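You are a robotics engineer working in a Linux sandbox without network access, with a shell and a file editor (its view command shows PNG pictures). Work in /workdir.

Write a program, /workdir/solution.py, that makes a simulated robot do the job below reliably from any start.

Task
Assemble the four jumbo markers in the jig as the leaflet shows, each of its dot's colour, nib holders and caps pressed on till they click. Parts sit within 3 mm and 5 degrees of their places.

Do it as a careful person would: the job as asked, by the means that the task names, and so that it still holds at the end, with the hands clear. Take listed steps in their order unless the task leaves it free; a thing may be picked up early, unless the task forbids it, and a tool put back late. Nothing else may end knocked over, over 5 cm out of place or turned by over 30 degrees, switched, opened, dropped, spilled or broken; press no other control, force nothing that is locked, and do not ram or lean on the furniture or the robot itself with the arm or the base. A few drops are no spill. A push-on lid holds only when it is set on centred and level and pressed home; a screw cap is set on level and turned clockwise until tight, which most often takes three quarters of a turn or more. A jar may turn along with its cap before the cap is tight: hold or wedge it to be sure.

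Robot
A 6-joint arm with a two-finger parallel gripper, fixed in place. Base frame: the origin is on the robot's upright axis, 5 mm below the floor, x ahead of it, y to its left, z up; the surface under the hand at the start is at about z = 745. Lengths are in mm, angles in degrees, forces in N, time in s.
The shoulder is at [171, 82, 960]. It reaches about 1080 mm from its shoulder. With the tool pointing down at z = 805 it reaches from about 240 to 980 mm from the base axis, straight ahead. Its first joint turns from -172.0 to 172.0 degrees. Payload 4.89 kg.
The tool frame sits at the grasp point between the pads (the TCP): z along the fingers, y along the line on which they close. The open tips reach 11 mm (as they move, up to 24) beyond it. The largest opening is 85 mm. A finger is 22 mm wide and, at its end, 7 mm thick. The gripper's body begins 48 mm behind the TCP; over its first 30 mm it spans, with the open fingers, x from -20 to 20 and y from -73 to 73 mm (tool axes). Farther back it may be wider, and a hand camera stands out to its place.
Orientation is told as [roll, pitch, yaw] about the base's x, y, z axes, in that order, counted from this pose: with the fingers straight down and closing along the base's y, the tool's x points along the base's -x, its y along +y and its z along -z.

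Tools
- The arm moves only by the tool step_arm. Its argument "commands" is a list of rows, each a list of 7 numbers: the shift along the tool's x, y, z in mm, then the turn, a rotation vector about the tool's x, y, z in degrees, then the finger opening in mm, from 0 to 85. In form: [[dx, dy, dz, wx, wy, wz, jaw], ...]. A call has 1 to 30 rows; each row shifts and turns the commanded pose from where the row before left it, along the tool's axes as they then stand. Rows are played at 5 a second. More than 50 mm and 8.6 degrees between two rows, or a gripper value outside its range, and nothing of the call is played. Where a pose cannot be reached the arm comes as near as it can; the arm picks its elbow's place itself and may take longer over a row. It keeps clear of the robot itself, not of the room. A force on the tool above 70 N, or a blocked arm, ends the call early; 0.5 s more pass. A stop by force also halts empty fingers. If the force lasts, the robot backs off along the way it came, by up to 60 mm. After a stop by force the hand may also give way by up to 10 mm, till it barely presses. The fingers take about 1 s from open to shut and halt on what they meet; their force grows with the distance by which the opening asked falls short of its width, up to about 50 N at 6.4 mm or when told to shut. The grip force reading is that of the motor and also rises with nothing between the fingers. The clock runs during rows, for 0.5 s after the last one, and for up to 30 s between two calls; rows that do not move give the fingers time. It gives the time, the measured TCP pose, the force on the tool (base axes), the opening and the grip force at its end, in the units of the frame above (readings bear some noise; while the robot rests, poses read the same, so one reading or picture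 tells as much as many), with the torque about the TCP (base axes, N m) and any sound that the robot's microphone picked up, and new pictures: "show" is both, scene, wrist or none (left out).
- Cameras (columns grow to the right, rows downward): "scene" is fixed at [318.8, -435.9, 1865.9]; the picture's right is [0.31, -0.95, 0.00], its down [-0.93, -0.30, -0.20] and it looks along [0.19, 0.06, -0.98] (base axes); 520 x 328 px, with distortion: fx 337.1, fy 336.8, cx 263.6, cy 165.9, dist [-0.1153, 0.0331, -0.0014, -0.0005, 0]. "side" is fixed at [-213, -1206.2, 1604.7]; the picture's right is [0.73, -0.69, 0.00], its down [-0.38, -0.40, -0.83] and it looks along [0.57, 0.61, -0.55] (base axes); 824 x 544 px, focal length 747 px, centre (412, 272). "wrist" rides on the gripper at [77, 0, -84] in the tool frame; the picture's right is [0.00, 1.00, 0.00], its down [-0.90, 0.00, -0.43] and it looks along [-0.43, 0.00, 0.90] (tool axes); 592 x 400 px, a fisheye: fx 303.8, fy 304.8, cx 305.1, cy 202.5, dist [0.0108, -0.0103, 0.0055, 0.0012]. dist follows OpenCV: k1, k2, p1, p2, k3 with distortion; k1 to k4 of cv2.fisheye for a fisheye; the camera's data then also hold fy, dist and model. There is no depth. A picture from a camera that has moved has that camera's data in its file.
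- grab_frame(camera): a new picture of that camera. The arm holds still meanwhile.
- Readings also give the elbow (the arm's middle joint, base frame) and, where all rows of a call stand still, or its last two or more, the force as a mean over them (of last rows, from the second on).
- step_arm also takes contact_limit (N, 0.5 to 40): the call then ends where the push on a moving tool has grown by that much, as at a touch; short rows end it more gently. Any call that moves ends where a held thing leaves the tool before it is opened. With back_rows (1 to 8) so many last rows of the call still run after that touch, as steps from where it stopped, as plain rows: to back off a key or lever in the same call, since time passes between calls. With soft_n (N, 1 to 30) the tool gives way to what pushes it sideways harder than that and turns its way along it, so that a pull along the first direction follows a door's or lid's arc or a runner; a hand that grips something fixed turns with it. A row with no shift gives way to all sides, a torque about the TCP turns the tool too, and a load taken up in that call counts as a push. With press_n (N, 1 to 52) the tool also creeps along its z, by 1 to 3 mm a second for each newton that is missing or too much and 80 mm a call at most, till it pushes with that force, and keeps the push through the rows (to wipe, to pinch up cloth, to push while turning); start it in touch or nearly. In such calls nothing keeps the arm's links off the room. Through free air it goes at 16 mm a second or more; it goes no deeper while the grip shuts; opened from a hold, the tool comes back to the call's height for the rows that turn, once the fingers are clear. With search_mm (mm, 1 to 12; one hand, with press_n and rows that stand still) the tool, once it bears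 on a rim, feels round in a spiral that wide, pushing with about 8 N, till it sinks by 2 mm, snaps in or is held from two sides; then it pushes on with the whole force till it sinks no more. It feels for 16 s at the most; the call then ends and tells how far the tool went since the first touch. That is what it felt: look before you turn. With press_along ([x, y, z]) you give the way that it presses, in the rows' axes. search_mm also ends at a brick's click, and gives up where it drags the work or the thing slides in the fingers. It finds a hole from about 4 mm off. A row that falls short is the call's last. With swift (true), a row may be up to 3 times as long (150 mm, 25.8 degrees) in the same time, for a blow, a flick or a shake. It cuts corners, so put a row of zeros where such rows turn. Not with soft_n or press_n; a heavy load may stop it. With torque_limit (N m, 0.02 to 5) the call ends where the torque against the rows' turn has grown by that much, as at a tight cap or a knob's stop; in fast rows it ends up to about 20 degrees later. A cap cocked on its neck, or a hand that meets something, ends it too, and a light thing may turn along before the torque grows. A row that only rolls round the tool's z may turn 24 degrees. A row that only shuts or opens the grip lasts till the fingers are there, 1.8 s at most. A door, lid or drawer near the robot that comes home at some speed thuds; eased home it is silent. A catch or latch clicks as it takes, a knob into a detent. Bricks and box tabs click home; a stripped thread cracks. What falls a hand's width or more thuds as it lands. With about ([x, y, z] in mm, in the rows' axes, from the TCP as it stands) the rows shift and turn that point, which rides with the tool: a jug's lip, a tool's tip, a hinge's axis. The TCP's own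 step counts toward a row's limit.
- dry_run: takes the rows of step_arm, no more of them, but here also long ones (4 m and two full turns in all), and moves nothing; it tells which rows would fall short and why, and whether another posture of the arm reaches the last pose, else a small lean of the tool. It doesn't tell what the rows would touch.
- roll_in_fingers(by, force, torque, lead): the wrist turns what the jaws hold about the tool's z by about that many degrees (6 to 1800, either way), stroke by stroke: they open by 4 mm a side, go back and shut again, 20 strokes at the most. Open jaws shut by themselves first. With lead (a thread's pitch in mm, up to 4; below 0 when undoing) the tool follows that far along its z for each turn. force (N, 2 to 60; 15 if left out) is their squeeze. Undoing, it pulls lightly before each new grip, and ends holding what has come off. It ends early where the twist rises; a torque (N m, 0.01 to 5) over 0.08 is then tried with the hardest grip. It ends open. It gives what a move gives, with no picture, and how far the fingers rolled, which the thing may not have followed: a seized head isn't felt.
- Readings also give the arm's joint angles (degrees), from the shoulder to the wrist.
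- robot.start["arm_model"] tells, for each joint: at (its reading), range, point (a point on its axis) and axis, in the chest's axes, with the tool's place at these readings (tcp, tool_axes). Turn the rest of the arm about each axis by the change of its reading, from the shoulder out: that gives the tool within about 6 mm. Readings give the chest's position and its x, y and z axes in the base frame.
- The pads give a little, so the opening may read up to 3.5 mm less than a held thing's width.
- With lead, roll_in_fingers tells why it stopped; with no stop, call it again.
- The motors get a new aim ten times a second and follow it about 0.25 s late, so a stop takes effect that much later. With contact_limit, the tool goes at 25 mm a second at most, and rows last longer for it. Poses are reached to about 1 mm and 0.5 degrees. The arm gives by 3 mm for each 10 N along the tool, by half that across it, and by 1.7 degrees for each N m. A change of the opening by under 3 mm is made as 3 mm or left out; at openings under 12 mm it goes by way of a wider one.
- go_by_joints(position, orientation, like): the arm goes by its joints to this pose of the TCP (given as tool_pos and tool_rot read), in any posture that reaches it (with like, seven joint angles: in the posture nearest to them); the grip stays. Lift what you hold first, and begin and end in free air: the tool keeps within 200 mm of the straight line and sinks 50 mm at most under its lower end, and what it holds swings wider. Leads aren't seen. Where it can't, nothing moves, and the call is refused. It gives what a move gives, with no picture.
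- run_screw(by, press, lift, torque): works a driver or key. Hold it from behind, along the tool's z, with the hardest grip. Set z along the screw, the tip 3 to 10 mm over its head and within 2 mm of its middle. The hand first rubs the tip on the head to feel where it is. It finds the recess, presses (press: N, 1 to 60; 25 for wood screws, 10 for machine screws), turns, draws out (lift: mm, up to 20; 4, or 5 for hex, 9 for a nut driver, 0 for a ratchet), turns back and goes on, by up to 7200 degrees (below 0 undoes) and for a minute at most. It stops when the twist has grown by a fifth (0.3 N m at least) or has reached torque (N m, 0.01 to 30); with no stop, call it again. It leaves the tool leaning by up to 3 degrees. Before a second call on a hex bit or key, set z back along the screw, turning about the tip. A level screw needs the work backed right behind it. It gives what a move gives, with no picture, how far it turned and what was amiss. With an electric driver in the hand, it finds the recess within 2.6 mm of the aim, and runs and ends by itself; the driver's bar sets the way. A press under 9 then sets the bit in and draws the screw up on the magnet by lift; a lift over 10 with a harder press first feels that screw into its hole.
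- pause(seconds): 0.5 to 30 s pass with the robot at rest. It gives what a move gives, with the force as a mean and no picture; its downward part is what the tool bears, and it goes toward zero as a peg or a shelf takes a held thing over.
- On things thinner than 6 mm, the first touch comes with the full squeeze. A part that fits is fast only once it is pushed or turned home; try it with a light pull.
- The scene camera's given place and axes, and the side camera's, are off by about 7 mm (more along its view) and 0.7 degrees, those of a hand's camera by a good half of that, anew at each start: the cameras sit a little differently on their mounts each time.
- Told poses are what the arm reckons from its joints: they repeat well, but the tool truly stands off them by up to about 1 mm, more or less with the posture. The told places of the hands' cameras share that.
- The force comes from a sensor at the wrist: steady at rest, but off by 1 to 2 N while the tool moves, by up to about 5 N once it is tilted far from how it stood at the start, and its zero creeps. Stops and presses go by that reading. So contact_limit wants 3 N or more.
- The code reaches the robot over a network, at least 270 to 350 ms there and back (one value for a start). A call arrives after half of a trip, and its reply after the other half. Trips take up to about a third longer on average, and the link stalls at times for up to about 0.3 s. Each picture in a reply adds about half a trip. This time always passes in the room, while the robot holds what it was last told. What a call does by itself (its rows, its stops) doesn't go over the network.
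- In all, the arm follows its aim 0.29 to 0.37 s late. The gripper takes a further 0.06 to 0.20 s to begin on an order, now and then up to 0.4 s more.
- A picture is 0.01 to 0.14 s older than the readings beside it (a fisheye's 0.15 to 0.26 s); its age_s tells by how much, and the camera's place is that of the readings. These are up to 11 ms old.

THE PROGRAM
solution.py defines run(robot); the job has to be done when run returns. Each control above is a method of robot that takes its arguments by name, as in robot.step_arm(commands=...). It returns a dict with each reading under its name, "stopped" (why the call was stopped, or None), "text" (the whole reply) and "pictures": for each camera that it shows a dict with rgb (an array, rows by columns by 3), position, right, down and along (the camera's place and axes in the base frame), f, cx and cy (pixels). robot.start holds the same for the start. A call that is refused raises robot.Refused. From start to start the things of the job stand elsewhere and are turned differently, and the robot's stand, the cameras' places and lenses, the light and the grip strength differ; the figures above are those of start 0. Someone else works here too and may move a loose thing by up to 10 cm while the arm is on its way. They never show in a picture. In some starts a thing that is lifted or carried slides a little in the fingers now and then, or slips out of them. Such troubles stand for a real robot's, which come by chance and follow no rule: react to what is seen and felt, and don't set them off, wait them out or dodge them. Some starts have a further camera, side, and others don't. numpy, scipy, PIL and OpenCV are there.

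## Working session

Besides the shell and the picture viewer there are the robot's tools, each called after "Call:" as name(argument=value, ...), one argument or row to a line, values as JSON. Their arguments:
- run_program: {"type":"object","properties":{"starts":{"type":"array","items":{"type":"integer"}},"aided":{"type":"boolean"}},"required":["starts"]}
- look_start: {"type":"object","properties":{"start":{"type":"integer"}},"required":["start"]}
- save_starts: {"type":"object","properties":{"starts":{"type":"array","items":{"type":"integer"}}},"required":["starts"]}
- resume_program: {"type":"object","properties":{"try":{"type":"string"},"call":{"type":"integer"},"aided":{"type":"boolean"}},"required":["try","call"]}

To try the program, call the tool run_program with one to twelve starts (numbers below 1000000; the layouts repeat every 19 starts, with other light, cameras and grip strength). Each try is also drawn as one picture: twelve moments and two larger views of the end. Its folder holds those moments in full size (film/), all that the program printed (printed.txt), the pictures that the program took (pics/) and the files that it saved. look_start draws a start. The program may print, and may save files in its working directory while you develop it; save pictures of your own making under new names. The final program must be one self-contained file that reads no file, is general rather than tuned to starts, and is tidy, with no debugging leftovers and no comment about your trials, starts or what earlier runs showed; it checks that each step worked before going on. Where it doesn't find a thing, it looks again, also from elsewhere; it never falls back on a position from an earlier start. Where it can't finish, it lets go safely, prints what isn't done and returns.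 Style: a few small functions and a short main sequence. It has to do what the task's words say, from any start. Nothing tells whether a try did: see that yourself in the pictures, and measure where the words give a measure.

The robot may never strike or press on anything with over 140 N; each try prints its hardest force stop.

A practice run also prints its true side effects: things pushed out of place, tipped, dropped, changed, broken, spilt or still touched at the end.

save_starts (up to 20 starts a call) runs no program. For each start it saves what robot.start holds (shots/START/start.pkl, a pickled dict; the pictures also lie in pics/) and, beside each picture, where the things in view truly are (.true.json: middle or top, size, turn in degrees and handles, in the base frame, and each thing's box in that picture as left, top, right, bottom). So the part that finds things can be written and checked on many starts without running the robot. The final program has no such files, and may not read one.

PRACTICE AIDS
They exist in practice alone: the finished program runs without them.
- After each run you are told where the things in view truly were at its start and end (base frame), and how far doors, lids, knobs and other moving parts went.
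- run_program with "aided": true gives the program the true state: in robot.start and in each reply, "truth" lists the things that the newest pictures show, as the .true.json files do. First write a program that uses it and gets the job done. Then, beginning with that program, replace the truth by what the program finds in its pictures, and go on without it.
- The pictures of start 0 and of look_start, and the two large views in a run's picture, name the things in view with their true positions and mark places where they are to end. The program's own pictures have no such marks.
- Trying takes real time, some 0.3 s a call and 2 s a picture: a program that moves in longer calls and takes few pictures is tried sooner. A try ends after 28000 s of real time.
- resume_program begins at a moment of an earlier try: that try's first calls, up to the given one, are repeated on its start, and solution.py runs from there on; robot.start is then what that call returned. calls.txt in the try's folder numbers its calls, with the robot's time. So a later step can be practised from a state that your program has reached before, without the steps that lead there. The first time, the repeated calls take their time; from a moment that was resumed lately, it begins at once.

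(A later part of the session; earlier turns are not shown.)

View /workdir/v/side0.png

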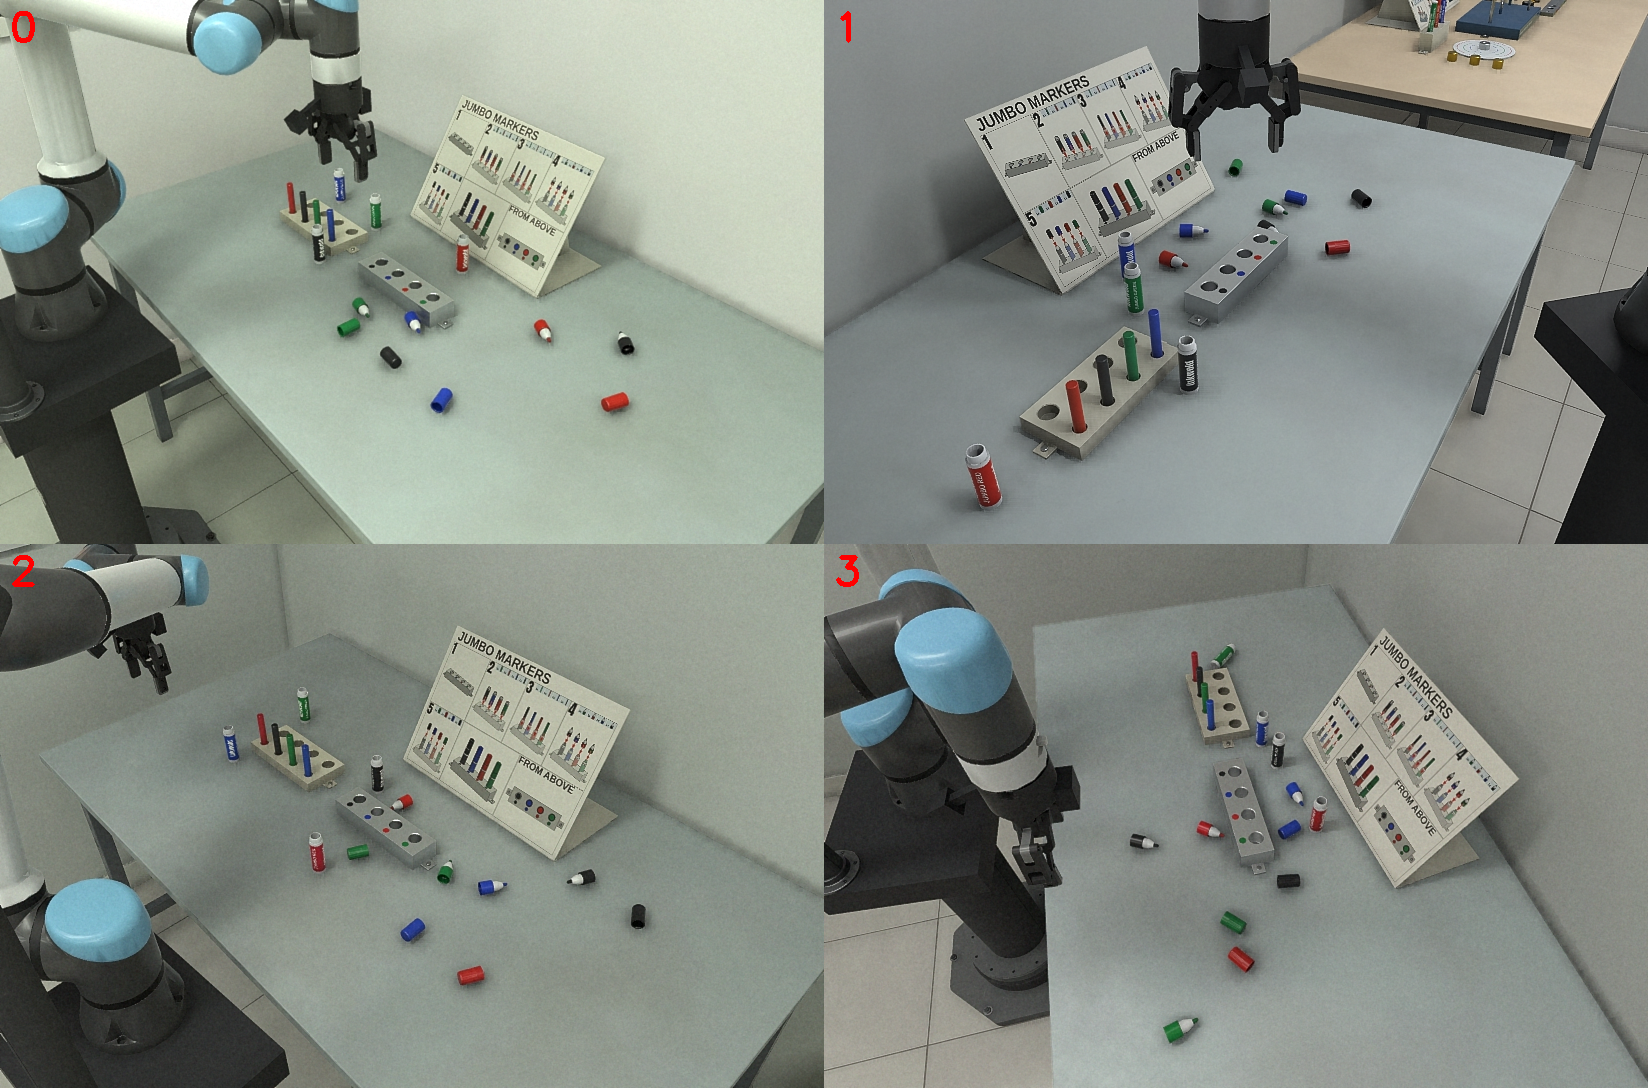

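View /workdir/v/side1.png

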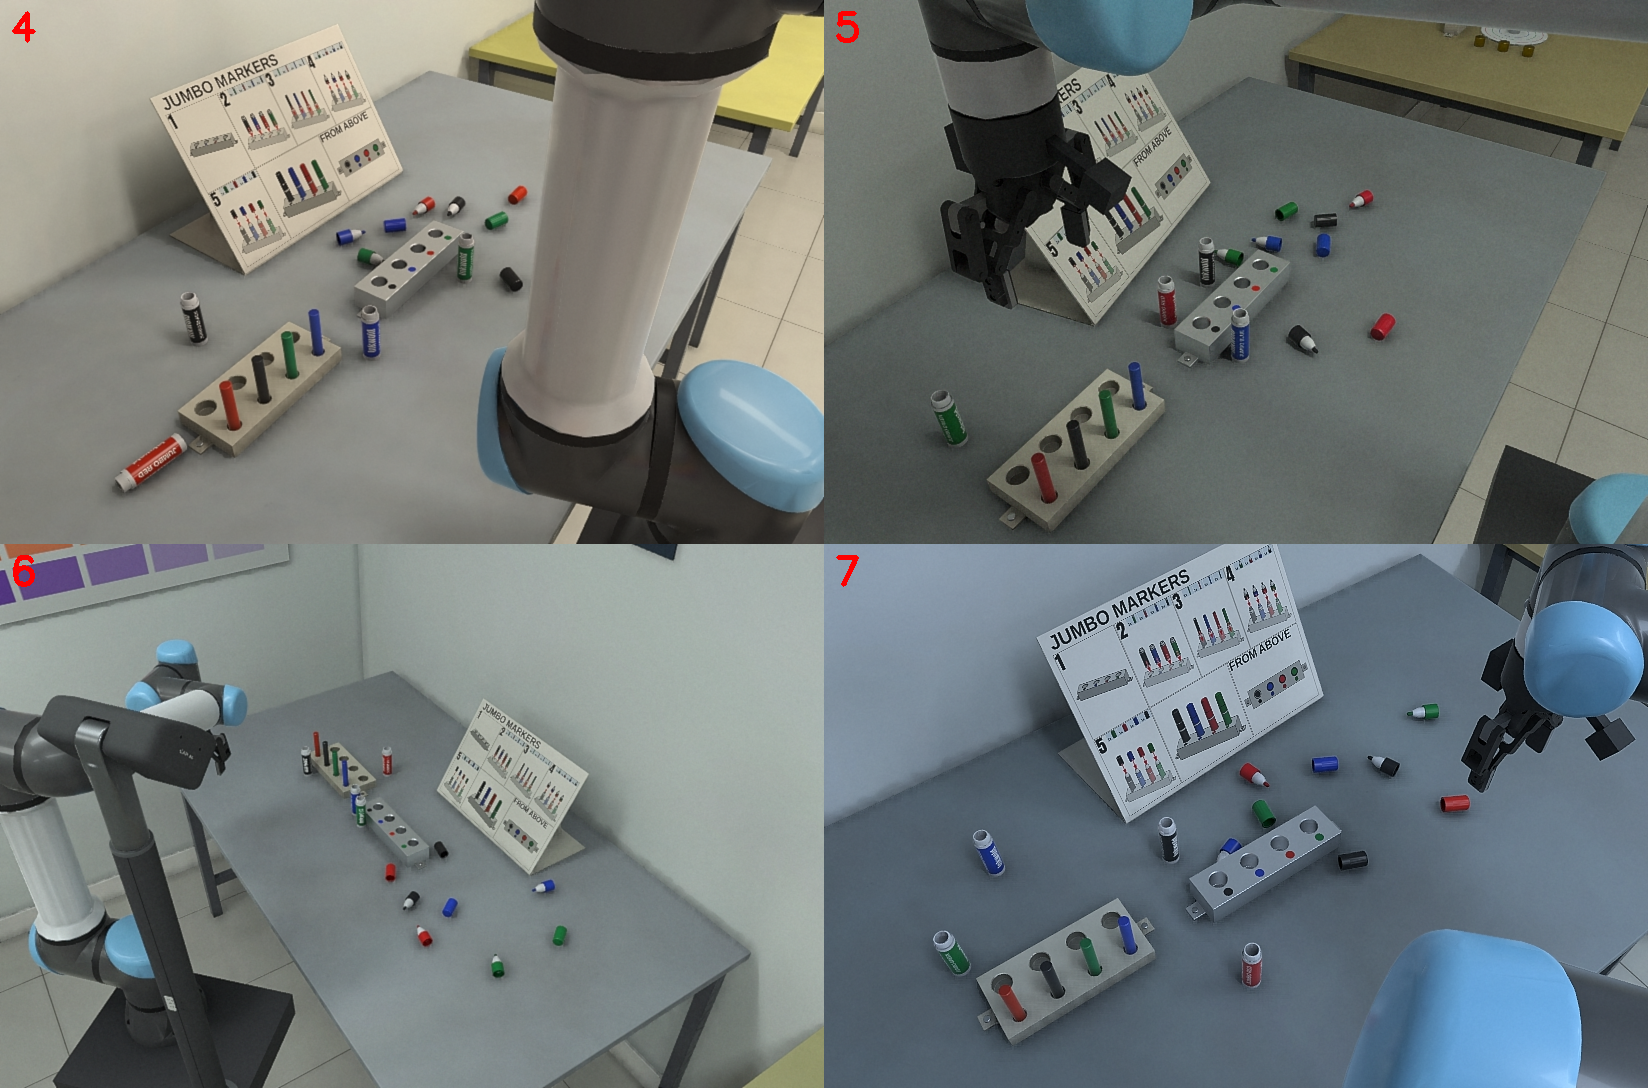

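View /workdir/v/side2.png

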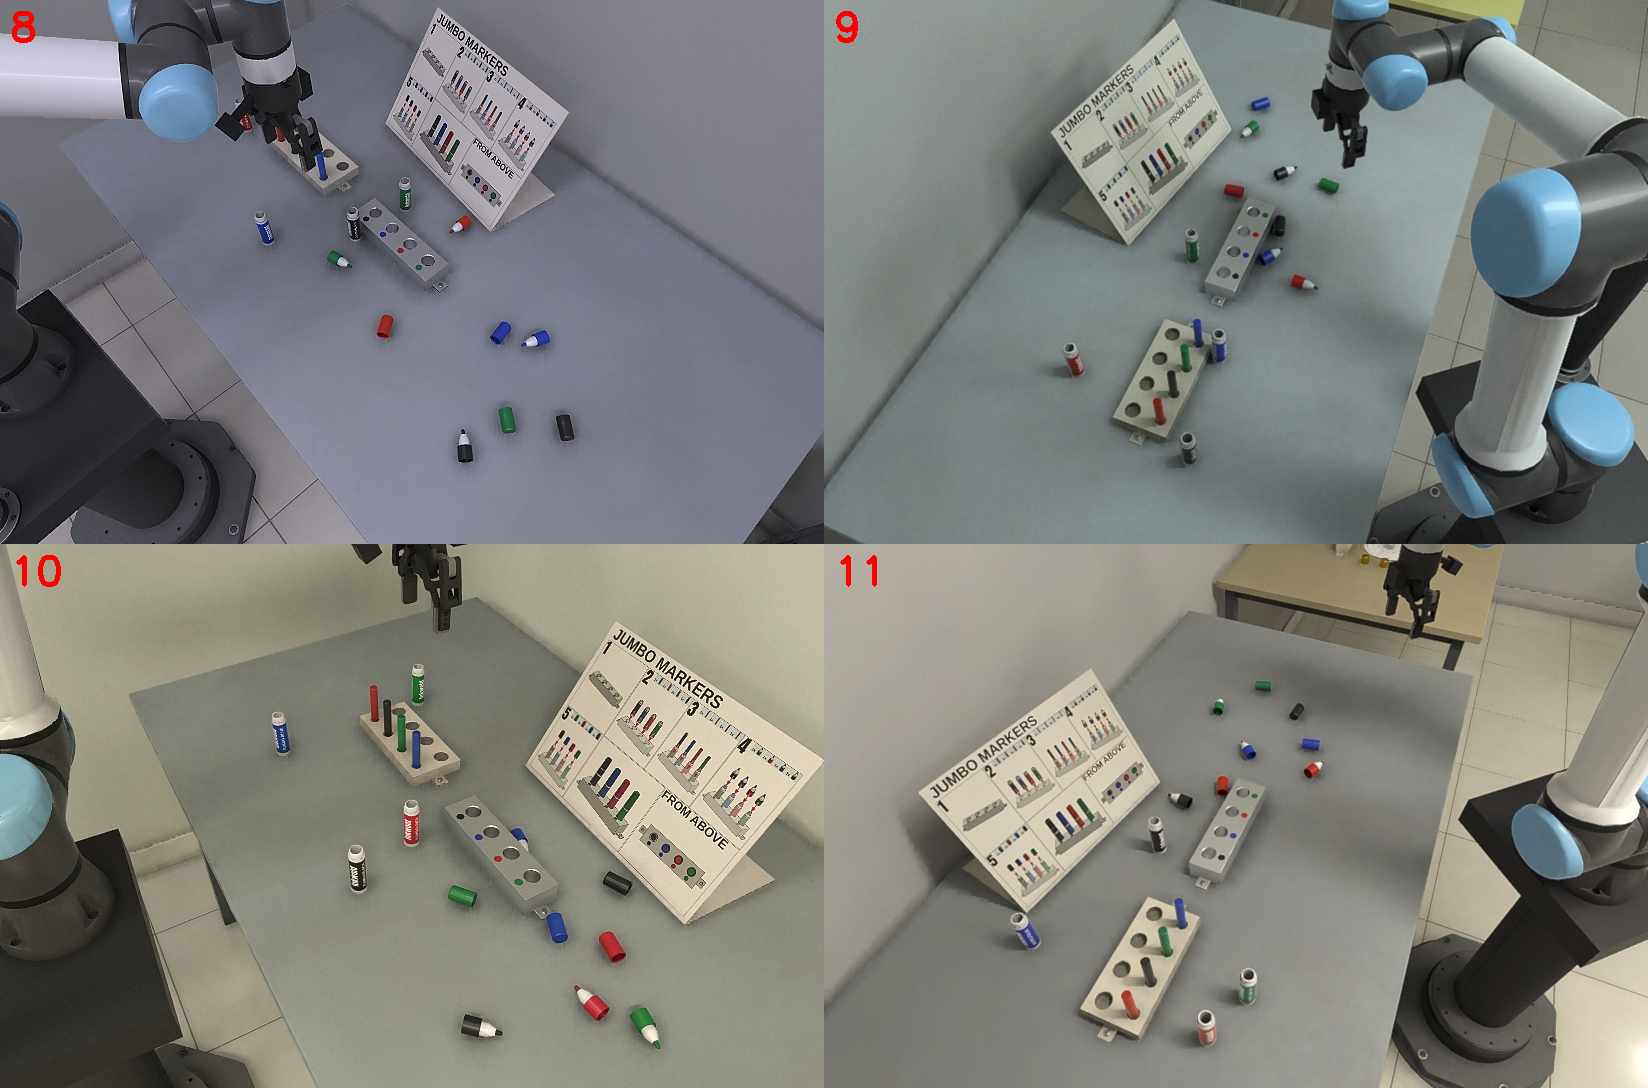

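View /workdir/v/side3.png

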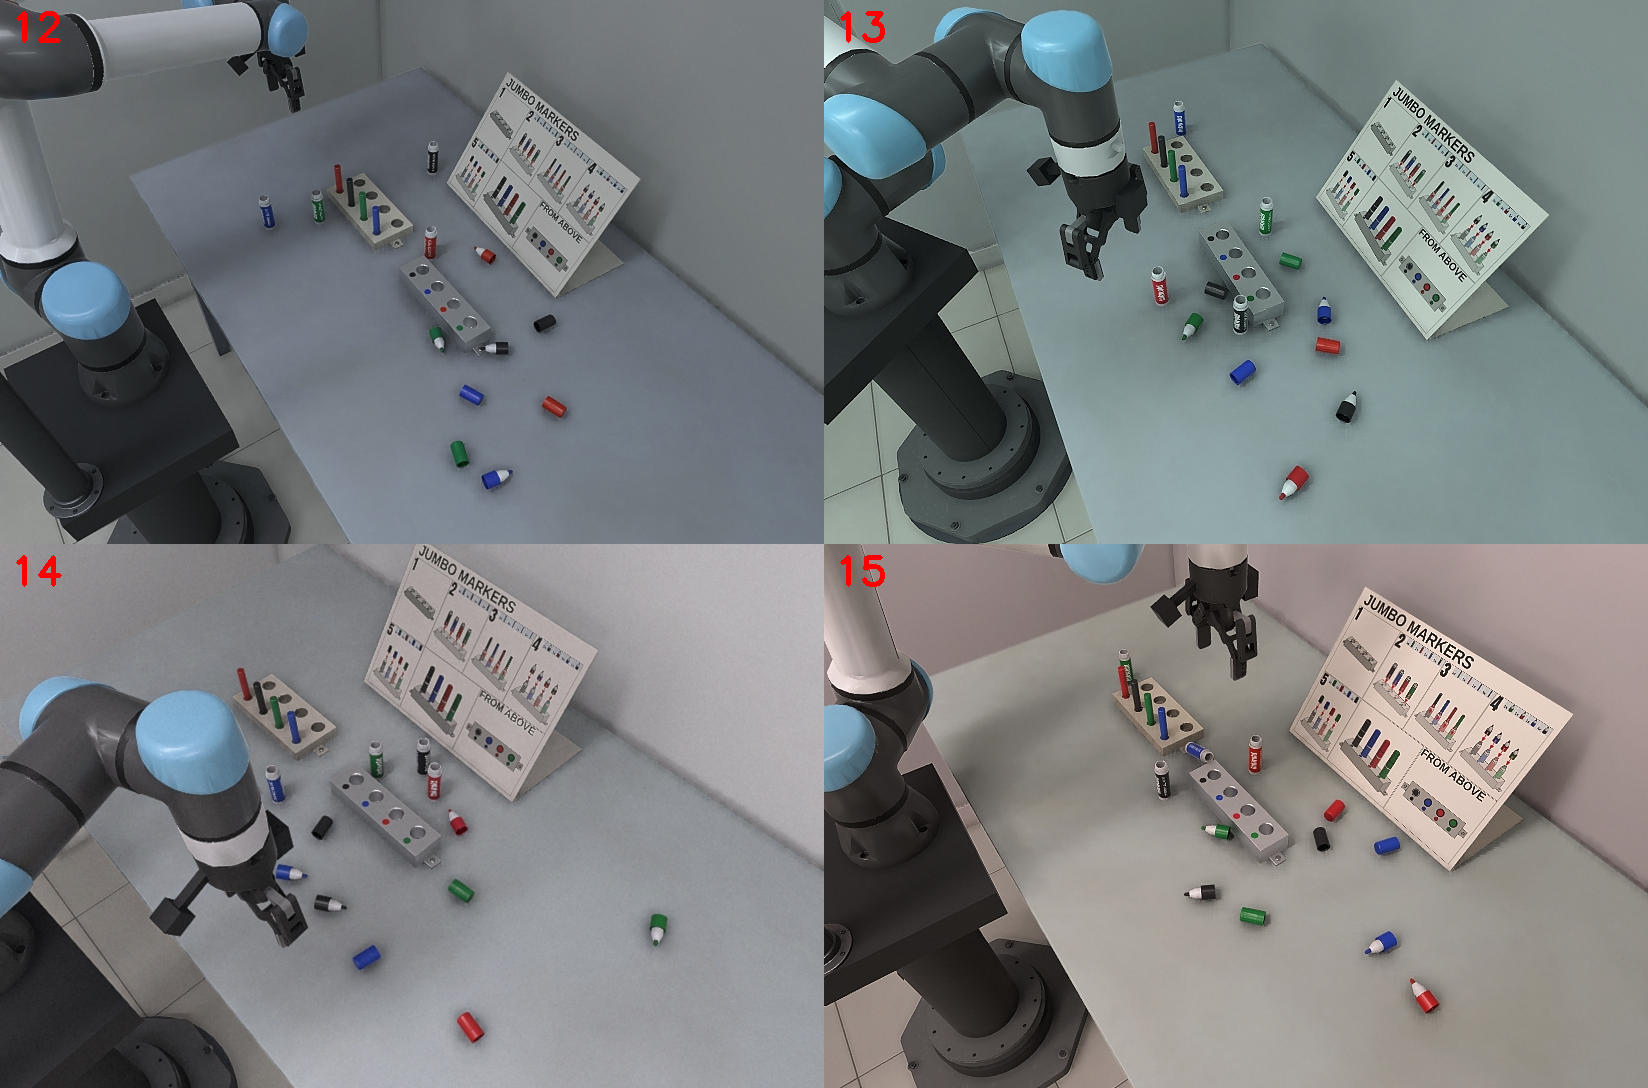

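View /workdir/v/side4.png

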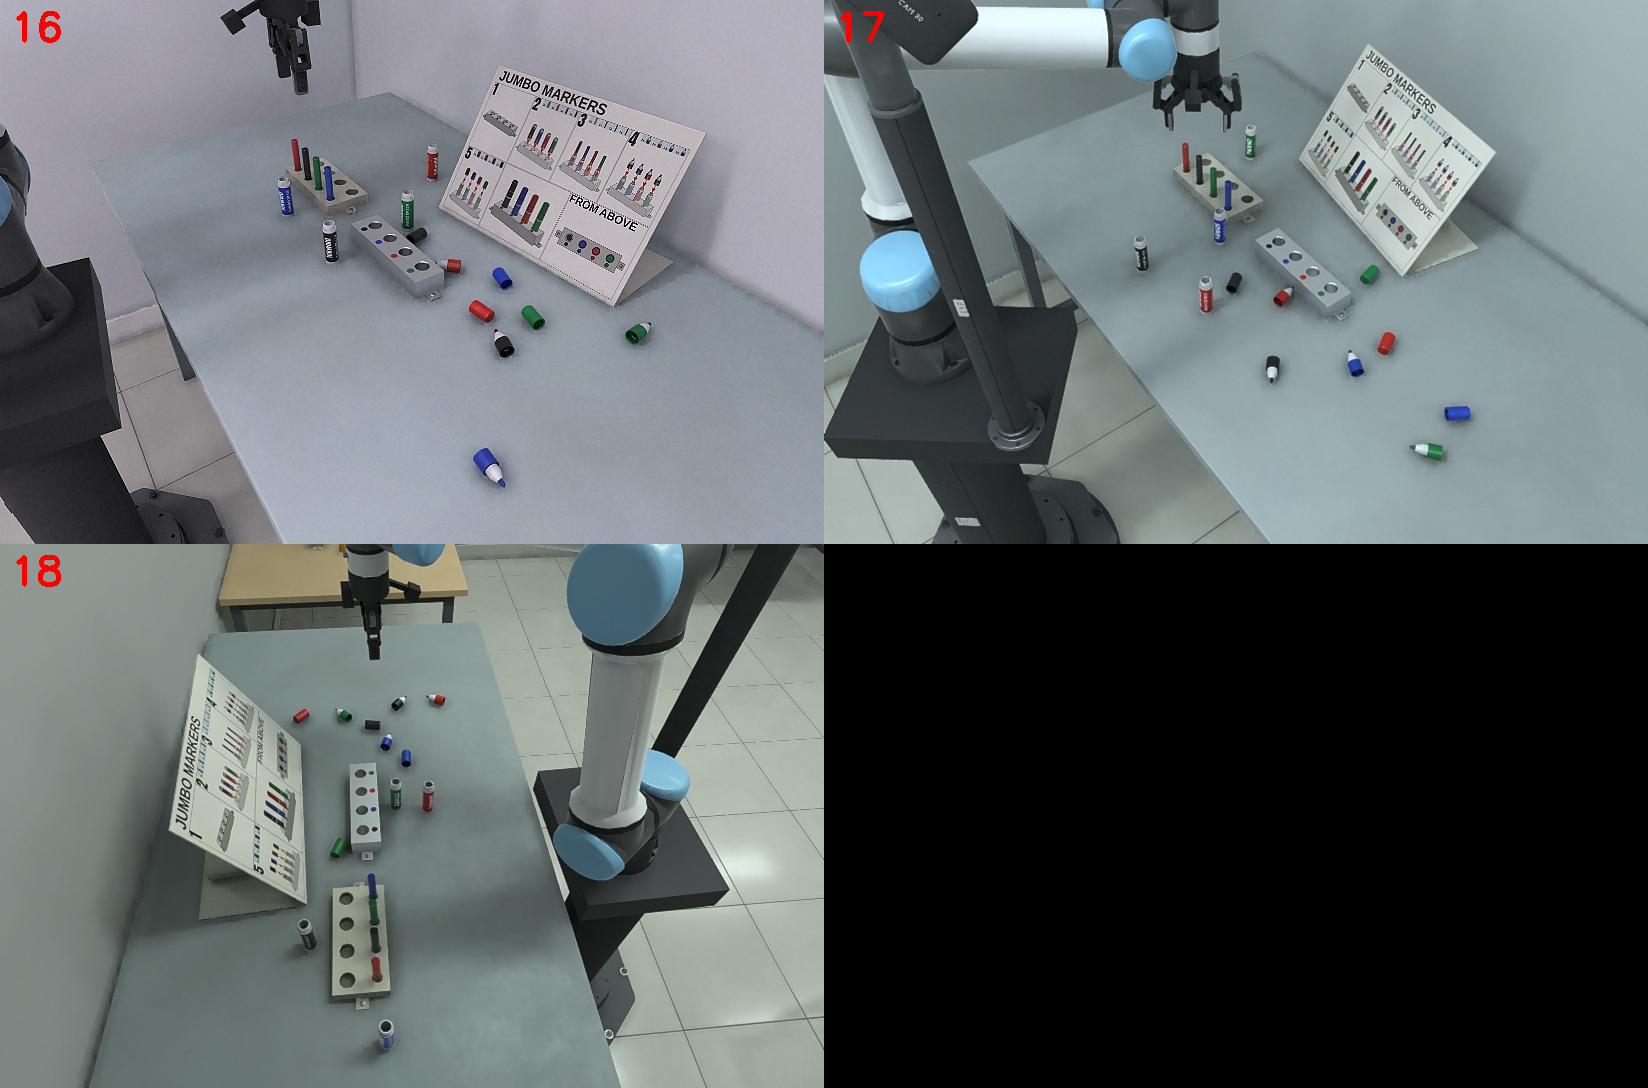

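```bash
cd /workdir; cat > tr.py <<'E'
import json,glob
def truth(i):
    out={}
    for f in glob.glob(f'/workdir/shots/{i}/pics/*.true.json'):
        for t in json.load(open(f))['things']:
            out[(t['name'],tuple(t['centre']))]=t
    return sorted(out.values(),key=lambda t:t['name'])
E
python3 -c "
from tr import truth
for i in range(19):
    T=truth(i)
    print(i,len(T))
    for n in sorted({t['name'] for t in T}):
        ts=[t for t in T if t['name']==n]
        print('  ',n[:8],[int(x) for x in ts[0]['size']],ts[0]['foot_top_z'],' '.join('(%d,%d|%d|%d)'%(t['centre'][0],t['centre'][1],t['yaw'],t['tilt']) for t in ts))
"
```

```text
0 16
   ink core [15, 14, 92] [750.0, 841.0] (604,15|-94|0) (598,-90|-94|0) (608,68|-94|0) (601,-37|-94|0)
   jumbo ca [24, 24, 38] [745.0, 769.0] (437,-457|-101|90) (427,-592|20|90) (624,-788|158|90) (439,-340|-3|90)
   marker b [25, 25, 85] [745.0, 830.0] (547,-111|-58|0) (745,65|-145|0) (734,-346|-70|0) (722,-91|163|0)
   nib hold [25, 25, 51] [745.0, 770.0] (768,-711|48|90) (531,-418|-115|90) (683,-600|-121|90) (492,-318|-107|90)
1 16
   ink core [15, 14, 92] [740.0, 833.0] (157,750|-45|0) (232,675|-45|0) (119,788|-45|0) (194,713|-45|0)
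   jumbo ca [24, 24, 38] [735.0, 759.0] (601,226|11|90) (633,347|-133|90) (446,331|-92|90) (790,429|-25|90)
   marker b [25, 25, 86] [735.0, 821.0] (177,641|-144|0) (457,689|53|0) (52,895|-46|0) (365,690|145|0)
   nib hold [25, 25, 51] [735.0, 760.0] (524,428|-155|90) (560,560|-105|90) (470,610|-136|90) (598,396|-144|90)
2 16
   ink core [15, 15, 94] [746.0, 839.0] (653,380|-95|0) (645,272|-95|0) (658,434|-95|0) (649,326|-95|0)
   jumbo ca [24, 24, 39] [740.0, 765.0] (764,-451|26|90) (478,-177|178|90) (468,-312|149|90) (553,31|149|90)
   marker b [25, 25, 87] [741.0, 828.0] (724,143|-47|0) (590,462|84|0) (478,61|164|0) (802,460|35|0)
   nib hold [25, 25, 52] [740.0, 766.0] (773,-325|151|90) (653,-218|-35|90) (710,68|170|90) (630,-127|25|90)
3 16
   ink core [15, 15, 96] [753.0, 849.0] (611,208|-86|0) (619,98|-86|0) (607,263|-86|0) (615,153|-86|0)
   jumbo ca [25, 25, 40] [748.0, 773.0] (703,-300|-5|90) (730,-191|-156|90) (593,-430|130|90) (592,-364|-42|90)
   marker b [26, 26, 89] [748.0, 837.0] (744,-14|-161|0) (724,54|-22|0) (785,-188|161|0) (686,352|139|90)
   nib hold [26, 26, 53] [748.0, 774.0] (453,-175|-25|90) (764,-112|-78|90) (582,-169|-34|90) (486,-521|18|90)
4 16
   ink core [14, 14, 90] [738.0, 829.0] (578,10|-94|0) (571,-94|-94|0) (581,62|-94|0) (574,-42|-94|0)
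   jumbo ca [23, 23, 37] [734.0, 757.0] (415,-390|143|90) (654,-427|41|90) (511,-629|86|90) (508,-530|68|90)
   marker b [24, 24, 84] [734.0, 817.0] (747,-43|126|0) (518,-145|-19|0) (635,148|170|90) (486,-366|-48|0)
   nib hold [24, 24, 50] [734.0, 758.0] (591,-527|93|90) (701,-363|-122|90) (642,-499|82|90) (631,-325|-175|90)
5 16
   ink core [15, 14, 92] [742.0, 833.0] (595,19|-95|0) (586,-87|-95|0) (599,72|-95|0) (590,-34|-95|0)
   jumbo ca [24, 24, 38] [737.0, 761.0] (546,-598|35|90) (519,-527|111|90) (364,-386|84|90) (619,-592|-108|90)
   marker b [25, 25, 85] [737.0, 822.0] (648,-360|-41|0) (524,-242|88|0) (651,-252|-122|0) (768,56|75|0)
   nib hold [25, 25, 51] [737.0, 762.0] (449,-303|154|90) (609,-489|10|90) (515,-684|70|90) (649,-426|1|90)
6 16
   ink core [15, 15, 97] [744.0, 841.0] (958,-8|-133|0) (881,-90|-133|0) (996,33|-133|0) (920,-49|-133|0)
   jumbo ca [25, 25, 40] [739.0, 764.0] (700,-399|35|90) (511,-461|171|90) (590,-298|14|90) (488,-715|173|90)
   marker b [26, 26, 90] [739.0, 829.0] (932,41|-145|0) (799,-146|-92|0) (987,-179|166|0) (756,-174|-127|0)
   nib hold [26, 26, 54] [739.0, 765.0] (503,-367|164|90) (628,-660|126|90) (418,-419|38|90) (376,-593|17|90)
7 16
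   ink core [15, 15, 94] [745.0, 839.0] (645,157|-92|0) (642,48|-92|0) (647,211|-92|0) (643,102|-92|0)
   jumbo ca [24, 24, 39] [740.0, 765.0] (572,-292|-115|90) (739,-384|-120|90) (555,-491|-120|90) (720,-241|-13|90)
   marker b [25, 25, 87] [741.0, 828.0] (746,-85|-127|0) (884,134|65|0) (516,-60|86|0) (766,242|117|0)
   nib hold [25, 25, 52] [741.0, 766.0] (684,-458|18|90) (691,-146|110|90) (783,-277|-170|90) (728,-594|61|90)
8 16
   ink core [14, 14, 91] [746.0, 837.0] (711,99|-95|0) (701,-6|-95|0) (716,151|-95|0) (706,47|-95|0)
   jumbo ca [23, 23, 37] [741.0, 765.0] (602,-696|-133|90) (669,-512|5|90) (536,-349|29|90) (547,-619|-131|90)
   marker b [24, 24, 84] [742.0, 826.0] (647,-157|-160|0) (520,-35|-53|0) (695,256|39|0) (772,-179|103|0)
   nib hold [24, 24, 50] [742.0, 766.0] (468,-592|45|90) (696,-565|154|90) (803,-299|173|90) (580,-186|-80|90)
9 16
   ink core [15, 14, 93] [754.0, 847.0] (579,-323|-129|0) (511,-407|-129|0) (613,-281|-129|0) (545,-365|-129|0)
   jumbo ca [24, 24, 38] [749.0, 773.0] (279,-630|68|90) (203,-987|9|90) (339,-750|-33|90) (142,-704|-46|90)
   marker b [25, 25, 87] [749.0, 836.0] (582,-210|156|0) (480,-380|179|0) (732,-428|170|0) (468,-609|-174|0)
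   nib hold [25, 25, 52] [749.0, 774.0] (215,-769|-169|90) (316,-567|-161|90) (278,-479|140|90) (258,-910|33|90)
10 16
   ink core [14, 14, 90] [746.0, 837.0] (648,196|-87|0) (653,92|-87|0) (645,248|-87|0) (650,144|-87|0)
   jumbo ca [23, 23, 37] [741.0, 765.0] (800,-275|114|90) (672,-302|-112|90) (720,-362|79|90) (583,-191|127|90)
   marker b [24, 24, 84] [742.0, 825.0] (458,-99|73|0) (466,261|-133|0) (571,-50|-113|0) (757,287|-45|0)
   nib hold [24, 24, 50] [742.0, 766.0] (499,-387|-43|90) (717,-144|-100|90) (641,-414|97|90) (681,-482|-101|90)
11 16
   ink core [15, 15, 97] [736.0, 833.0] (848,-93|-134|0) (771,-174|-134|0) (887,-53|-134|0) (810,-134|-134|0)
   jumbo ca [25, 25, 40] [731.0, 756.0] (336,-638|41|90) (354,-521|-33|90) (590,-469|-21|90) (373,-763|-28|90)
   marker b [26, 26, 90] [731.0, 821.0] (762,-363|-22|0) (1023,-244|-103|0) (789,14|130|0) (708,-23|48|0)
   nib hold [26, 26, 54] [731.0, 757.0] (690,-467|-49|90) (499,-561|-86|90) (377,-449|-155|90) (505,-731|-117|90)
12 16
   ink core [15, 14, 93] [754.0, 847.0] (629,158|-92|0) (627,51|-92|0) (631,211|-92|0) (628,104|-92|0)
   jumbo ca [24, 24, 38] [749.0, 773.0] (764,-336|-6|90) (546,-380|-68|90) (651,-484|-74|90) (458,-457|69|90)
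   marker b [25, 25, 86] [749.0, 836.0] (861,163|-159|0) (454,224|-150|0) (691,-57|-175|0) (554,175|-135|0)
   nib hold [25, 25, 52] [749.0, 774.0] (644,-325|145|90) (486,-526|-12|90) (784,-122|101|90) (569,-252|-110|90)
13 16
   ink core [15, 14, 94] [739.0, 833.0] (346,532|-38|0) (431,465|-38|0) (303,565|-38|0) (388,498|-38|0)
   jumbo ca [24, 24, 39] [734.0, 758.0] (601,271|1|90) (715,136|67|90) (825,244|13|90) (698,396|1|90)
   marker b [25, 25, 87] [734.0, 821.0] (672,219|116|0) (312,671|151|0) (517,216|-22|0) (620,457|105|0)
   nib hold [25, 25, 52] [734.0, 759.0] (891,153|86|90) (794,316|110|90) (854,-4|-107|90) (596,176|-92|90)
14 16
   ink core [14, 14, 91] [743.0, 833.0] (674,113|-95|0) (666,9|-95|0) (678,165|-95|0) (670,61|-95|0)
   jumbo ca [23, 23, 37] [738.0, 761.0] (566,-166|16|90) (445,-391|166|90) (468,-574|76|90) (630,-424|-88|90)
   marker b [24, 24, 84] [738.0, 822.0] (781,-207|117|0) (561,-57|-13|0) (751,-259|-110|0) (719,-149|-76|0)
   nib hold [24, 24, 50] [738.0, 762.0] (472,-287|-61|90) (469,-198|-59|90) (731,-326|65|90) (776,-695|-157|90)
15 16
   ink core [15, 14, 92] [754.0, 846.0] (569,77|-88|0) (572,-29|-88|0) (567,130|-88|0) (570,24|-88|0)
   jumbo ca [24, 24, 38] [749.0, 773.0] (676,-401|63|90) (761,-477|165|90) (737,-364|-163|90) (486,-460|132|90)
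   marker b [25, 25, 86] [749.0, 835.0] (502,-148|35|0) (604,-111|60|64) (682,-190|73|0) (604,192|107|0)
   nib hold [25, 25, 51] [749.0, 774.0] (438,-376|152|90) (617,-612|175|90) (616,-704|83|90) (530,-279|132|90)
16 16
   ink core [14, 14, 90] [750.0, 840.0] (605,283|-83|0) (617,180|-83|0) (598,335|-83|0) (611,231|-83|0)
   jumbo ca [23, 23, 37] [745.0, 769.0] (720,-11|20|90) (791,-196|80|90) (711,-255|-76|90) (777,-304|84|90)
   marker b [24, 24, 84] [746.0, 829.0] (550,0|-99|0) (528,194|59|0) (866,194|137|0) (724,36|-159|0)
   nib hold [24, 24, 50] [746.0, 770.0] (701,-326|77|90) (563,-512|-89|90) (722,-119|142|90) (909,-407|13|90)
17 16
   ink core [15, 14, 92] [744.0, 836.0] (573,-422|-142|0) (489,-488|-142|0) (615,-389|-142|0) (531,-455|-142|0)
   jumbo ca [24, 24, 38] [738.0, 763.0] (282,-508|-17|90) (-6,-898|-84|90) (140,-793|156|90) (314,-779|142|90)
   marker b [25, 25, 86] [739.0, 824.0] (323,-322|-8|0) (410,-474|11|0) (218,-456|139|0) (699,-534|-165|0)
   nib hold [25, 25, 51] [739.0, 764.0] (70,-582|176|90) (97,-729|12|90) (255,-610|-37|90) (-79,-833|78|90)
18 16
   ink core [15, 15, 94] [748.0, 842.0] (566,153|-92|0) (562,44|-92|0) (568,207|-92|0) (564,99|-92|0)
   jumbo ca [24, 24, 39] [743.0, 767.0] (525,-462|169|90) (452,-334|-97|90) (708,-517|44|90) (627,-86|65|90)
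   marker b [25, 25, 87] [743.0, 830.0] (687,121|52|0) (560,309|-107|0) (422,-178|-26|0) (492,-194|125|0)
   nib hold [25, 25, 52] [743.0, 768.0] (443,-546|-132|90) (491,-402|-110|90) (349,-547|-32|90) (601,-515|-51|90)
```

Call:
save_starts(
  starts=[19,20,21,22,23,24,25,26,27,28,29,30,31,32,33,34,35,36,37,38],
)

```text
shots/19: start.pkl, pics/000_scene.true.json, pics/000_wrist.true.json, pics/000_side.true.json
shots/20: start.pkl, pics/000_scene.true.json, pics/000_wrist.true.json, pics/000_side.true.json
shots/21: start.pkl, pics/000_scene.true.json, pics/000_wrist.true.json, pics/000_side.true.json
shots/22: start.pkl, pics/000_scene.true.json, pics/000_wrist.true.json, pics/000_side.true.json
start 23: the simulator could not run this start; take another
shots/24: start.pkl, pics/000_scene.true.json, pics/000_wrist.true.json, pics/000_side.true.json
shots/25: start.pkl, pics/000_scene.true.json, pics/000_wrist.true.json, pics/000_side.true.json
shots/26: start.pkl, pics/000_scene.true.json, pics/000_wrist.true.json, pics/000_side.true.json
shots/27: start.pkl, pics/000_scene.true.json, pics/000_wrist.true.json, pics/000_side.true.json
shots/28: start.pkl, pics/000_scene.true.json, pics/000_wrist.true.json, pics/000_side.true.json
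shots/29: start.pkl, pics/000_scene.true.json, pics/000_wrist.true.json, pics/000_side.true.json
shots/30: start.pkl, pics/000_scene.true.json, pics/000_wrist.true.json, pics/000_side.true.json
shots/31: start.pkl, pics/000_scene.true.json, pics/000_wrist.true.json, pics/000_side.true.json
shots/32: start.pkl, pics/000_scene.true.json, pics/000_wrist.true.json, pics/000_side.true.json
shots/33: start.pkl, pics/000_scene.true.json, pics/000_wrist.true.json, pics/000_side.true.json
shots/34: start.pkl, pics/000_scene.true.json, pics/000_wrist.true.json, pics/000_side.true.json
shots/35: start.pkl, pics/000_scene.true.json, pics/000_wrist.true.json, pics/000_side.true.json
shots/36: start.pkl, pics/000_scene.true.json, pics/000_wrist.true.json, pics/000_side.true.json
shots/37: start.pkl, pics/000_scene.true.json, pics/000_wrist.true.json, pics/000_side.true.json
shots/38: start.pkl, pics/000_scene.true.json, pics/000_wrist.true.json, pics/000_side.true.json
```

```bash
cd /workdir; python3 -c "
from tr import truth
import pickle
for i in [0,19,38,3,22,4,23,15,34]:
    T=truth(i)
    s=pickle.load(open(f'shots/{i}/start.pkl','rb'))
    print(i,len(T),s['tool_pos'],list(s['pictures']))
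    for n in sorted({t['name'] for t in T}):
        ts=[t for t in T if t['name']==n]
        print('  ',n[:8],[int(x) for x in ts[0]['size']],ts[0]['foot_top_z'],' '.join('(%d,%d|%d|%d)'%(t['centre'][0],t['centre'][1],t['yaw'],t['tilt']) for t in ts))
for i in range(39):
    T=truth(i)
    s=pickle.load(open(f'shots/{i}/start.pkl','rb'))
    print(i,len(T),list(s['pictures']),s['pictures']['wrist']['f'],s['pictures']['wrist']['rgb'].shape,[(t['name'][:3],t['tilt']) for t in T if t['tilt']!=(0 if t['name'][0] in 'im' else 90)])
"
```

```text
0 16 [464.1, -321.0, 1067.6] ['scene', 'wrist', 'side']
   ink core [15, 14, 92] [750.0, 841.0] (604,15|-94|0) (598,-90|-94|0) (608,68|-94|0) (601,-37|-94|0)
   jumbo ca [24, 24, 38] [745.0, 769.0] (437,-457|-101|90) (427,-592|20|90) (624,-788|158|90) (439,-340|-3|90)
   marker b [25, 25, 85] [745.0, 830.0] (547,-111|-58|0) (745,65|-145|0) (734,-346|-70|0) (722,-91|163|0)
   nib hold [25, 25, 51] [745.0, 770.0] (768,-711|48|90) (531,-418|-115|90) (683,-600|-121|90) (492,-318|-107|90)
19 16 [592.3, -136.4, 1030.7] ['scene', 'wrist', 'side']
   ink core [15, 14, 92] [750.0, 841.0] (604,16|-94|0) (598,-90|-94|0) (608,68|-94|0) (601,-37|-94|0)
   jumbo ca [24, 24, 38] [745.0, 769.0] (437,-457|-101|90) (427,-592|20|90) (624,-788|158|90) (439,-339|-3|90)
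   marker b [25, 25, 85] [745.0, 830.0] (547,-110|-58|0) (745,65|-145|0) (734,-345|-70|0) (722,-91|163|0)
   nib hold [25, 25, 51] [745.0, 770.0] (768,-710|48|90) (531,-418|-115|90) (684,-600|-121|90) (492,-318|-107|90)
38 16 [458.4, -347.1, 1051.9] ['scene', 'wrist', 'side']
   ink core [15, 14, 92] [750.0, 841.0] (604,15|-94|0) (598,-90|-94|0) (608,68|-94|0) (601,-37|-94|0)
   jumbo ca [24, 24, 38] [745.0, 769.0] (437,-457|-101|90) (427,-592|20|90) (624,-788|158|90) (439,-340|-3|90)
   marker b [25, 25, 85] [745.0, 830.0] (547,-111|-58|0) (745,65|-145|0) (734,-346|-70|0) (722,-91|163|0)
   nib hold [25, 25, 51] [745.0, 770.0] (768,-711|48|90) (531,-418|-115|90) (683,-600|-121|90) (492,-318|-107|90)
3 16 [369.9, -366.6, 1067.4] ['scene', 'wrist', 'side']
   ink core [15, 15, 96] [753.0, 849.0] (611,208|-86|0) (619,98|-86|0) (607,263|-86|0) (615,153|-86|0)
   jumbo ca [25, 25, 40] [748.0, 773.0] (703,-300|-5|90) (730,-191|-156|90) (593,-430|130|90) (592,-364|-42|90)
   marker b [26, 26, 89] [748.0, 837.0] (744,-14|-161|0) (724,54|-22|0) (785,-188|161|0) (686,352|139|90)
   nib hold [26, 26, 53] [748.0, 774.0] (453,-175|-25|90) (764,-112|-78|90) (582,-169|-34|90) (486,-521|18|90)
22 16 [305.6, -369.9, 1087.2] ['scene', 'wrist', 'side']
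   ink core [15, 15, 96] [753.0, 849.0] (611,208|-86|0) (619,97|-86|0) (607,263|-86|0) (615,153|-86|0)
   jumbo ca [25, 25, 40] [748.0, 773.0] (703,-300|-5|90) (730,-191|-156|90) (593,-430|130|90) (591,-364|-42|90)
   marker b [26, 26, 89] [748.0, 837.0] (744,-14|-161|0) (724,54|-22|0) (784,-188|161|0) (692,341|138|90)
   nib hold [26, 26, 53] [748.0, 774.0] (453,-175|-25|90) (764,-113|-78|90) (582,-170|-34|90) (486,-521|18|90)
4 16 [303.2, -394.4, 1082.1] ['scene', 'wrist', 'side']
   ink core [14, 14, 90] [738.0, 829.0] (578,10|-94|0) (571,-94|-94|0) (581,62|-94|0) (574,-42|-94|0)
   jumbo ca [23, 23, 37] [734.0, 757.0] (415,-390|143|90) (654,-427|41|90) (511,-629|86|90) (508,-530|68|90)
   marker b [24, 24, 84] [734.0, 817.0] (747,-43|126|0) (518,-145|-19|0) (635,148|170|90) (486,-366|-48|0)
   nib hold [24, 24, 50] [734.0, 758.0] (591,-527|93|90) (701,-363|-122|90) (642,-499|82|90) (631,-325|-175|90)Traceback (most recent call last):
  File "<string>", line 6, in <module>
    s=pickle.load(open(f'shots/{i}/start.pkl','rb'))
                  ~~~~^^^^^^^^^^^^^^^^^^^^^^^^^^^^^
FileNotFoundError: [Errno 2] No such file or directory: 'shots/23/start.pkl'
```

```bash
cd /workdir; python3 -c "
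from tr import truth
import pickle
for i in range(39):
    if i==23: continue
    T=truth(i)
    s=pickle.load(open(f'shots/{i}/start.pkl','rb'))
    print(i,len(T),list(s['pictures']),s['pictures']['wrist']['f'],s['pictures']['wrist']['cx'],s['pictures']['wrist']['dist'],[(t['name'][:3],t['tilt'],t['centre']) for t in T if t['tilt']!=(0 if t['name'][0] in 'im' else 90)])
"
python3 -c "
import pickle, cv2, numpy as np
ims=[]
for i,(x,y) in [(15,(380,200)),(34,None or (0,0))]:
    pass
import json
for i in [15,34,3,22,4]:
    s=pickle.load(open(f'shots/{i}/start.pkl','rb'))
    for c in ['side']:
        T=json.load(open(f'shots/{i}/pics/000_{c}.true.json'))['things']
        for t in T:
            if t['name'][0]=='m' and t['tilt']:
                b=t['box'];x=(b[0]+b[2])//2;y=(b[1]+b[3])//2
                im=cv2.getRectSubPix(s['pictures'][c]['rgb'],(120,120),(x,y))
                ims.append(cv2.resize(im,None,fx=3,fy=3,interpolation=cv2.INTER_CUBIC))
cv2.imwrite('v/a.png',np.hstack(ims)[...,::-1])
"
```

```text
0 16 ['scene', 'wrist', 'side'] 303.8 305.1 [ 0.0108 -0.0103  0.0055  0.0012] []
1 16 ['scene', 'wrist', 'side'] 303.8 305.1 [ 0.0108 -0.0103  0.0055  0.0012] []
2 16 ['scene', 'wrist', 'side'] 303.8 305.1 [ 0.0108 -0.0103  0.0055  0.0012] []
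3 16 ['scene', 'wrist', 'side'] 303.8 305.1 [ 0.0108 -0.0103  0.0055  0.0012] [('mar', 90, [686.0, 352.0, 761.0])]
4 16 ['scene', 'wrist', 'side'] 303.8 305.1 [ 0.0108 -0.0103  0.0055  0.0012] [('mar', 90, [635.0, 148.0, 746.0])]
5 16 ['scene', 'wrist', 'side'] 303.8 305.1 [ 0.0108 -0.0103  0.0055  0.0012] []
6 16 ['scene', 'wrist', 'side'] 303.8 305.1 [ 0.0108 -0.0103  0.0055  0.0012] []
7 16 ['scene', 'wrist', 'side'] 303.8 305.1 [ 0.0108 -0.0103  0.0055  0.0012] []
8 16 ['scene', 'wrist', 'side'] 303.8 305.1 [ 0.0108 -0.0103  0.0055  0.0012] []
9 16 ['scene', 'wrist', 'side'] 303.8 305.1 [ 0.0108 -0.0103  0.0055  0.0012] []
10 16 ['scene', 'wrist', 'side'] 303.8 305.1 [ 0.0108 -0.0103  0.0055  0.0012] []
11 16 ['scene', 'wrist', 'side'] 303.8 305.1 [ 0.0108 -0.0103  0.0055  0.0012] []
12 16 ['scene', 'wrist', 'side'] 303.8 305.1 [ 0.0108 -0.0103  0.0055  0.0012] []
13 16 ['scene', 'wrist', 'side'] 303.8 305.1 [ 0.0108 -0.0103  0.0055  0.0012] []
14 16 ['scene', 'wrist', 'side'] 303.8 305.1 [ 0.0108 -0.0103  0.0055  0.0012] []
15 16 ['scene', 'wrist', 'side'] 303.8 305.1 [ 0.0108 -0.0103  0.0055  0.0012] [('mar', 64, [604.0, -111.0, 779.0])]
16 16 ['scene', 'wrist', 'side'] 303.8 305.1 [ 0.0108 -0.0103  0.0055  0.0012] []
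17 16 ['scene', 'wrist', 'side'] 303.8 305.1 [ 0.0108 -0.0103  0.0055  0.0012] []
18 16 ['scene', 'wrist', 'side'] 303.8 305.1 [ 0.0108 -0.0103  0.0055  0.0012] []
19 16 ['scene', 'wrist', 'side'] 303.8 305.1 [ 0.0108 -0.0103  0.0055  0.0012] []
20 16 ['scene', 'wrist', 'side'] 303.8 305.1 [ 0.0108 -0.0103  0.0055  0.0012] []
21 16 ['scene', 'wrist', 'side'] 303.8 305.1 [ 0.0108 -0.0103  0.0055  0.0012] []
22 16 ['scene', 'wrist', 'side'] 303.8 305.1 [ 0.0108 -0.0103  0.0055  0.0012] [('mar', 90, [692.0, 341.0, 761.0])]
24 16 ['scene', 'wrist', 'side'] 303.8 305.1 [ 0.0108 -0.0103  0.0055  0.0012] []
25 16 ['scene', 'wrist', 'side'] 303.8 305.1 [ 0.0108 -0.0103  0.0055  0.0012] []
26 16 ['scene', 'wrist', 'side'] 303.8 305.1 [ 0.0108 -0.0103  0.0055  0.0012] []
27 16 ['scene', 'wrist', 'side'] 303.8 305.1 [ 0.0108 -0.0103  0.0055  0.0012] []
28 16 ['scene', 'wrist', 'side'] 303.8 305.1 [ 0.0108 -0.0103  0.0055  0.0012] []
29 16 ['scene', 'wrist', 'side'] 303.8 305.1 [ 0.0108 -0.0103  0.0055  0.0012] []
30 16 ['scene', 'wrist', 'side'] 303.8 305.1 [ 0.0108 -0.0103  0.0055  0.0012] []
31 16 ['scene', 'wrist', 'side'] 303.8 305.1 [ 0.0108 -0.0103  0.0055  0.0012] []
32 16 ['scene', 'wrist', 'side'] 303.8 305.1 [ 0.0108 -0.0103  0.0055  0.0012] []
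33 16 ['scene', 'wrist', 'side'] 303.8 305.1 [ 0.0108 -0.0103  0.0055  0.0012] []
34 16 ['scene', 'wrist', 'side'] 303.8 305.1 [ 0.0108 -0.0103  0.0055  0.0012] [('mar', 63, [600.0, -114.0, 779.0])]
35 16 ['scene', 'wrist', 'side'] 303.8 305.1 [ 0.0108 -0.0103  0.0055  0.0012] []
36 16 ['scene', 'wrist', 'side'] 303.8 305.1 [ 0.0108 -0.0103  0.0055  0.0012] []
37 16 ['scene', 'wrist', 'side'] 303.8 305.1 [ 0.0108 -0.0103  0.0055  0.0012] []
38 16 ['scene', 'wrist', 'side'] 303.8 305.1 [ 0.0108 -0.0103  0.0055  0.0012] []
```

View /workdir/v/a.png

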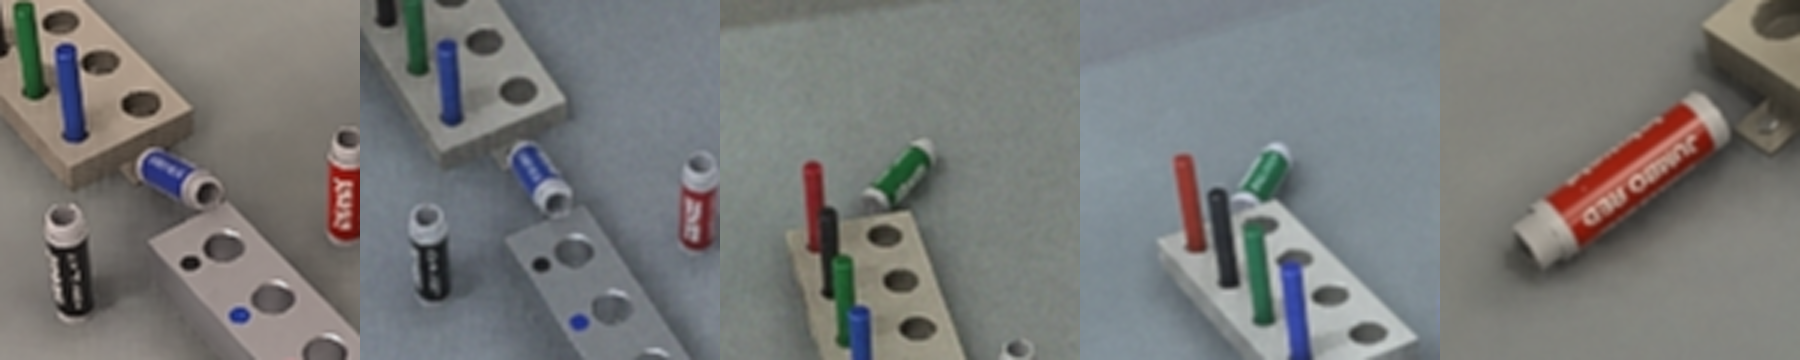

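Call:
look_start(
  start=15,
)

```text
clock: 0.0
tool_pos: [584.6, -226.6, 1078.7]
tool_rot: [0.0, 0.0, 0.1]
wrist_force: [0.0, 0.0, 0.0]
wrist_torque: [0.0, 0.0, 0.0]
opening: 85.2
gripper_force: 0.1
joint angles: [-36.9, 9.2, 0.0, 89.4, 98.6, 90.0, -37.0]
elbow: [118.9, -35.0, 1380.0]
chest position: [-0.0, -0.0, 959.9]
chest axes: [[1.0, 0.0002, 0.0], [-0.0002, 1.0, 0.0], [0.0, 0.0, 1.0]]
pictures: runs/003_start15/pics/000_scene.png, runs/003_start15/pics/000_wrist.png, runs/003_start15/pics/000_side.png
```

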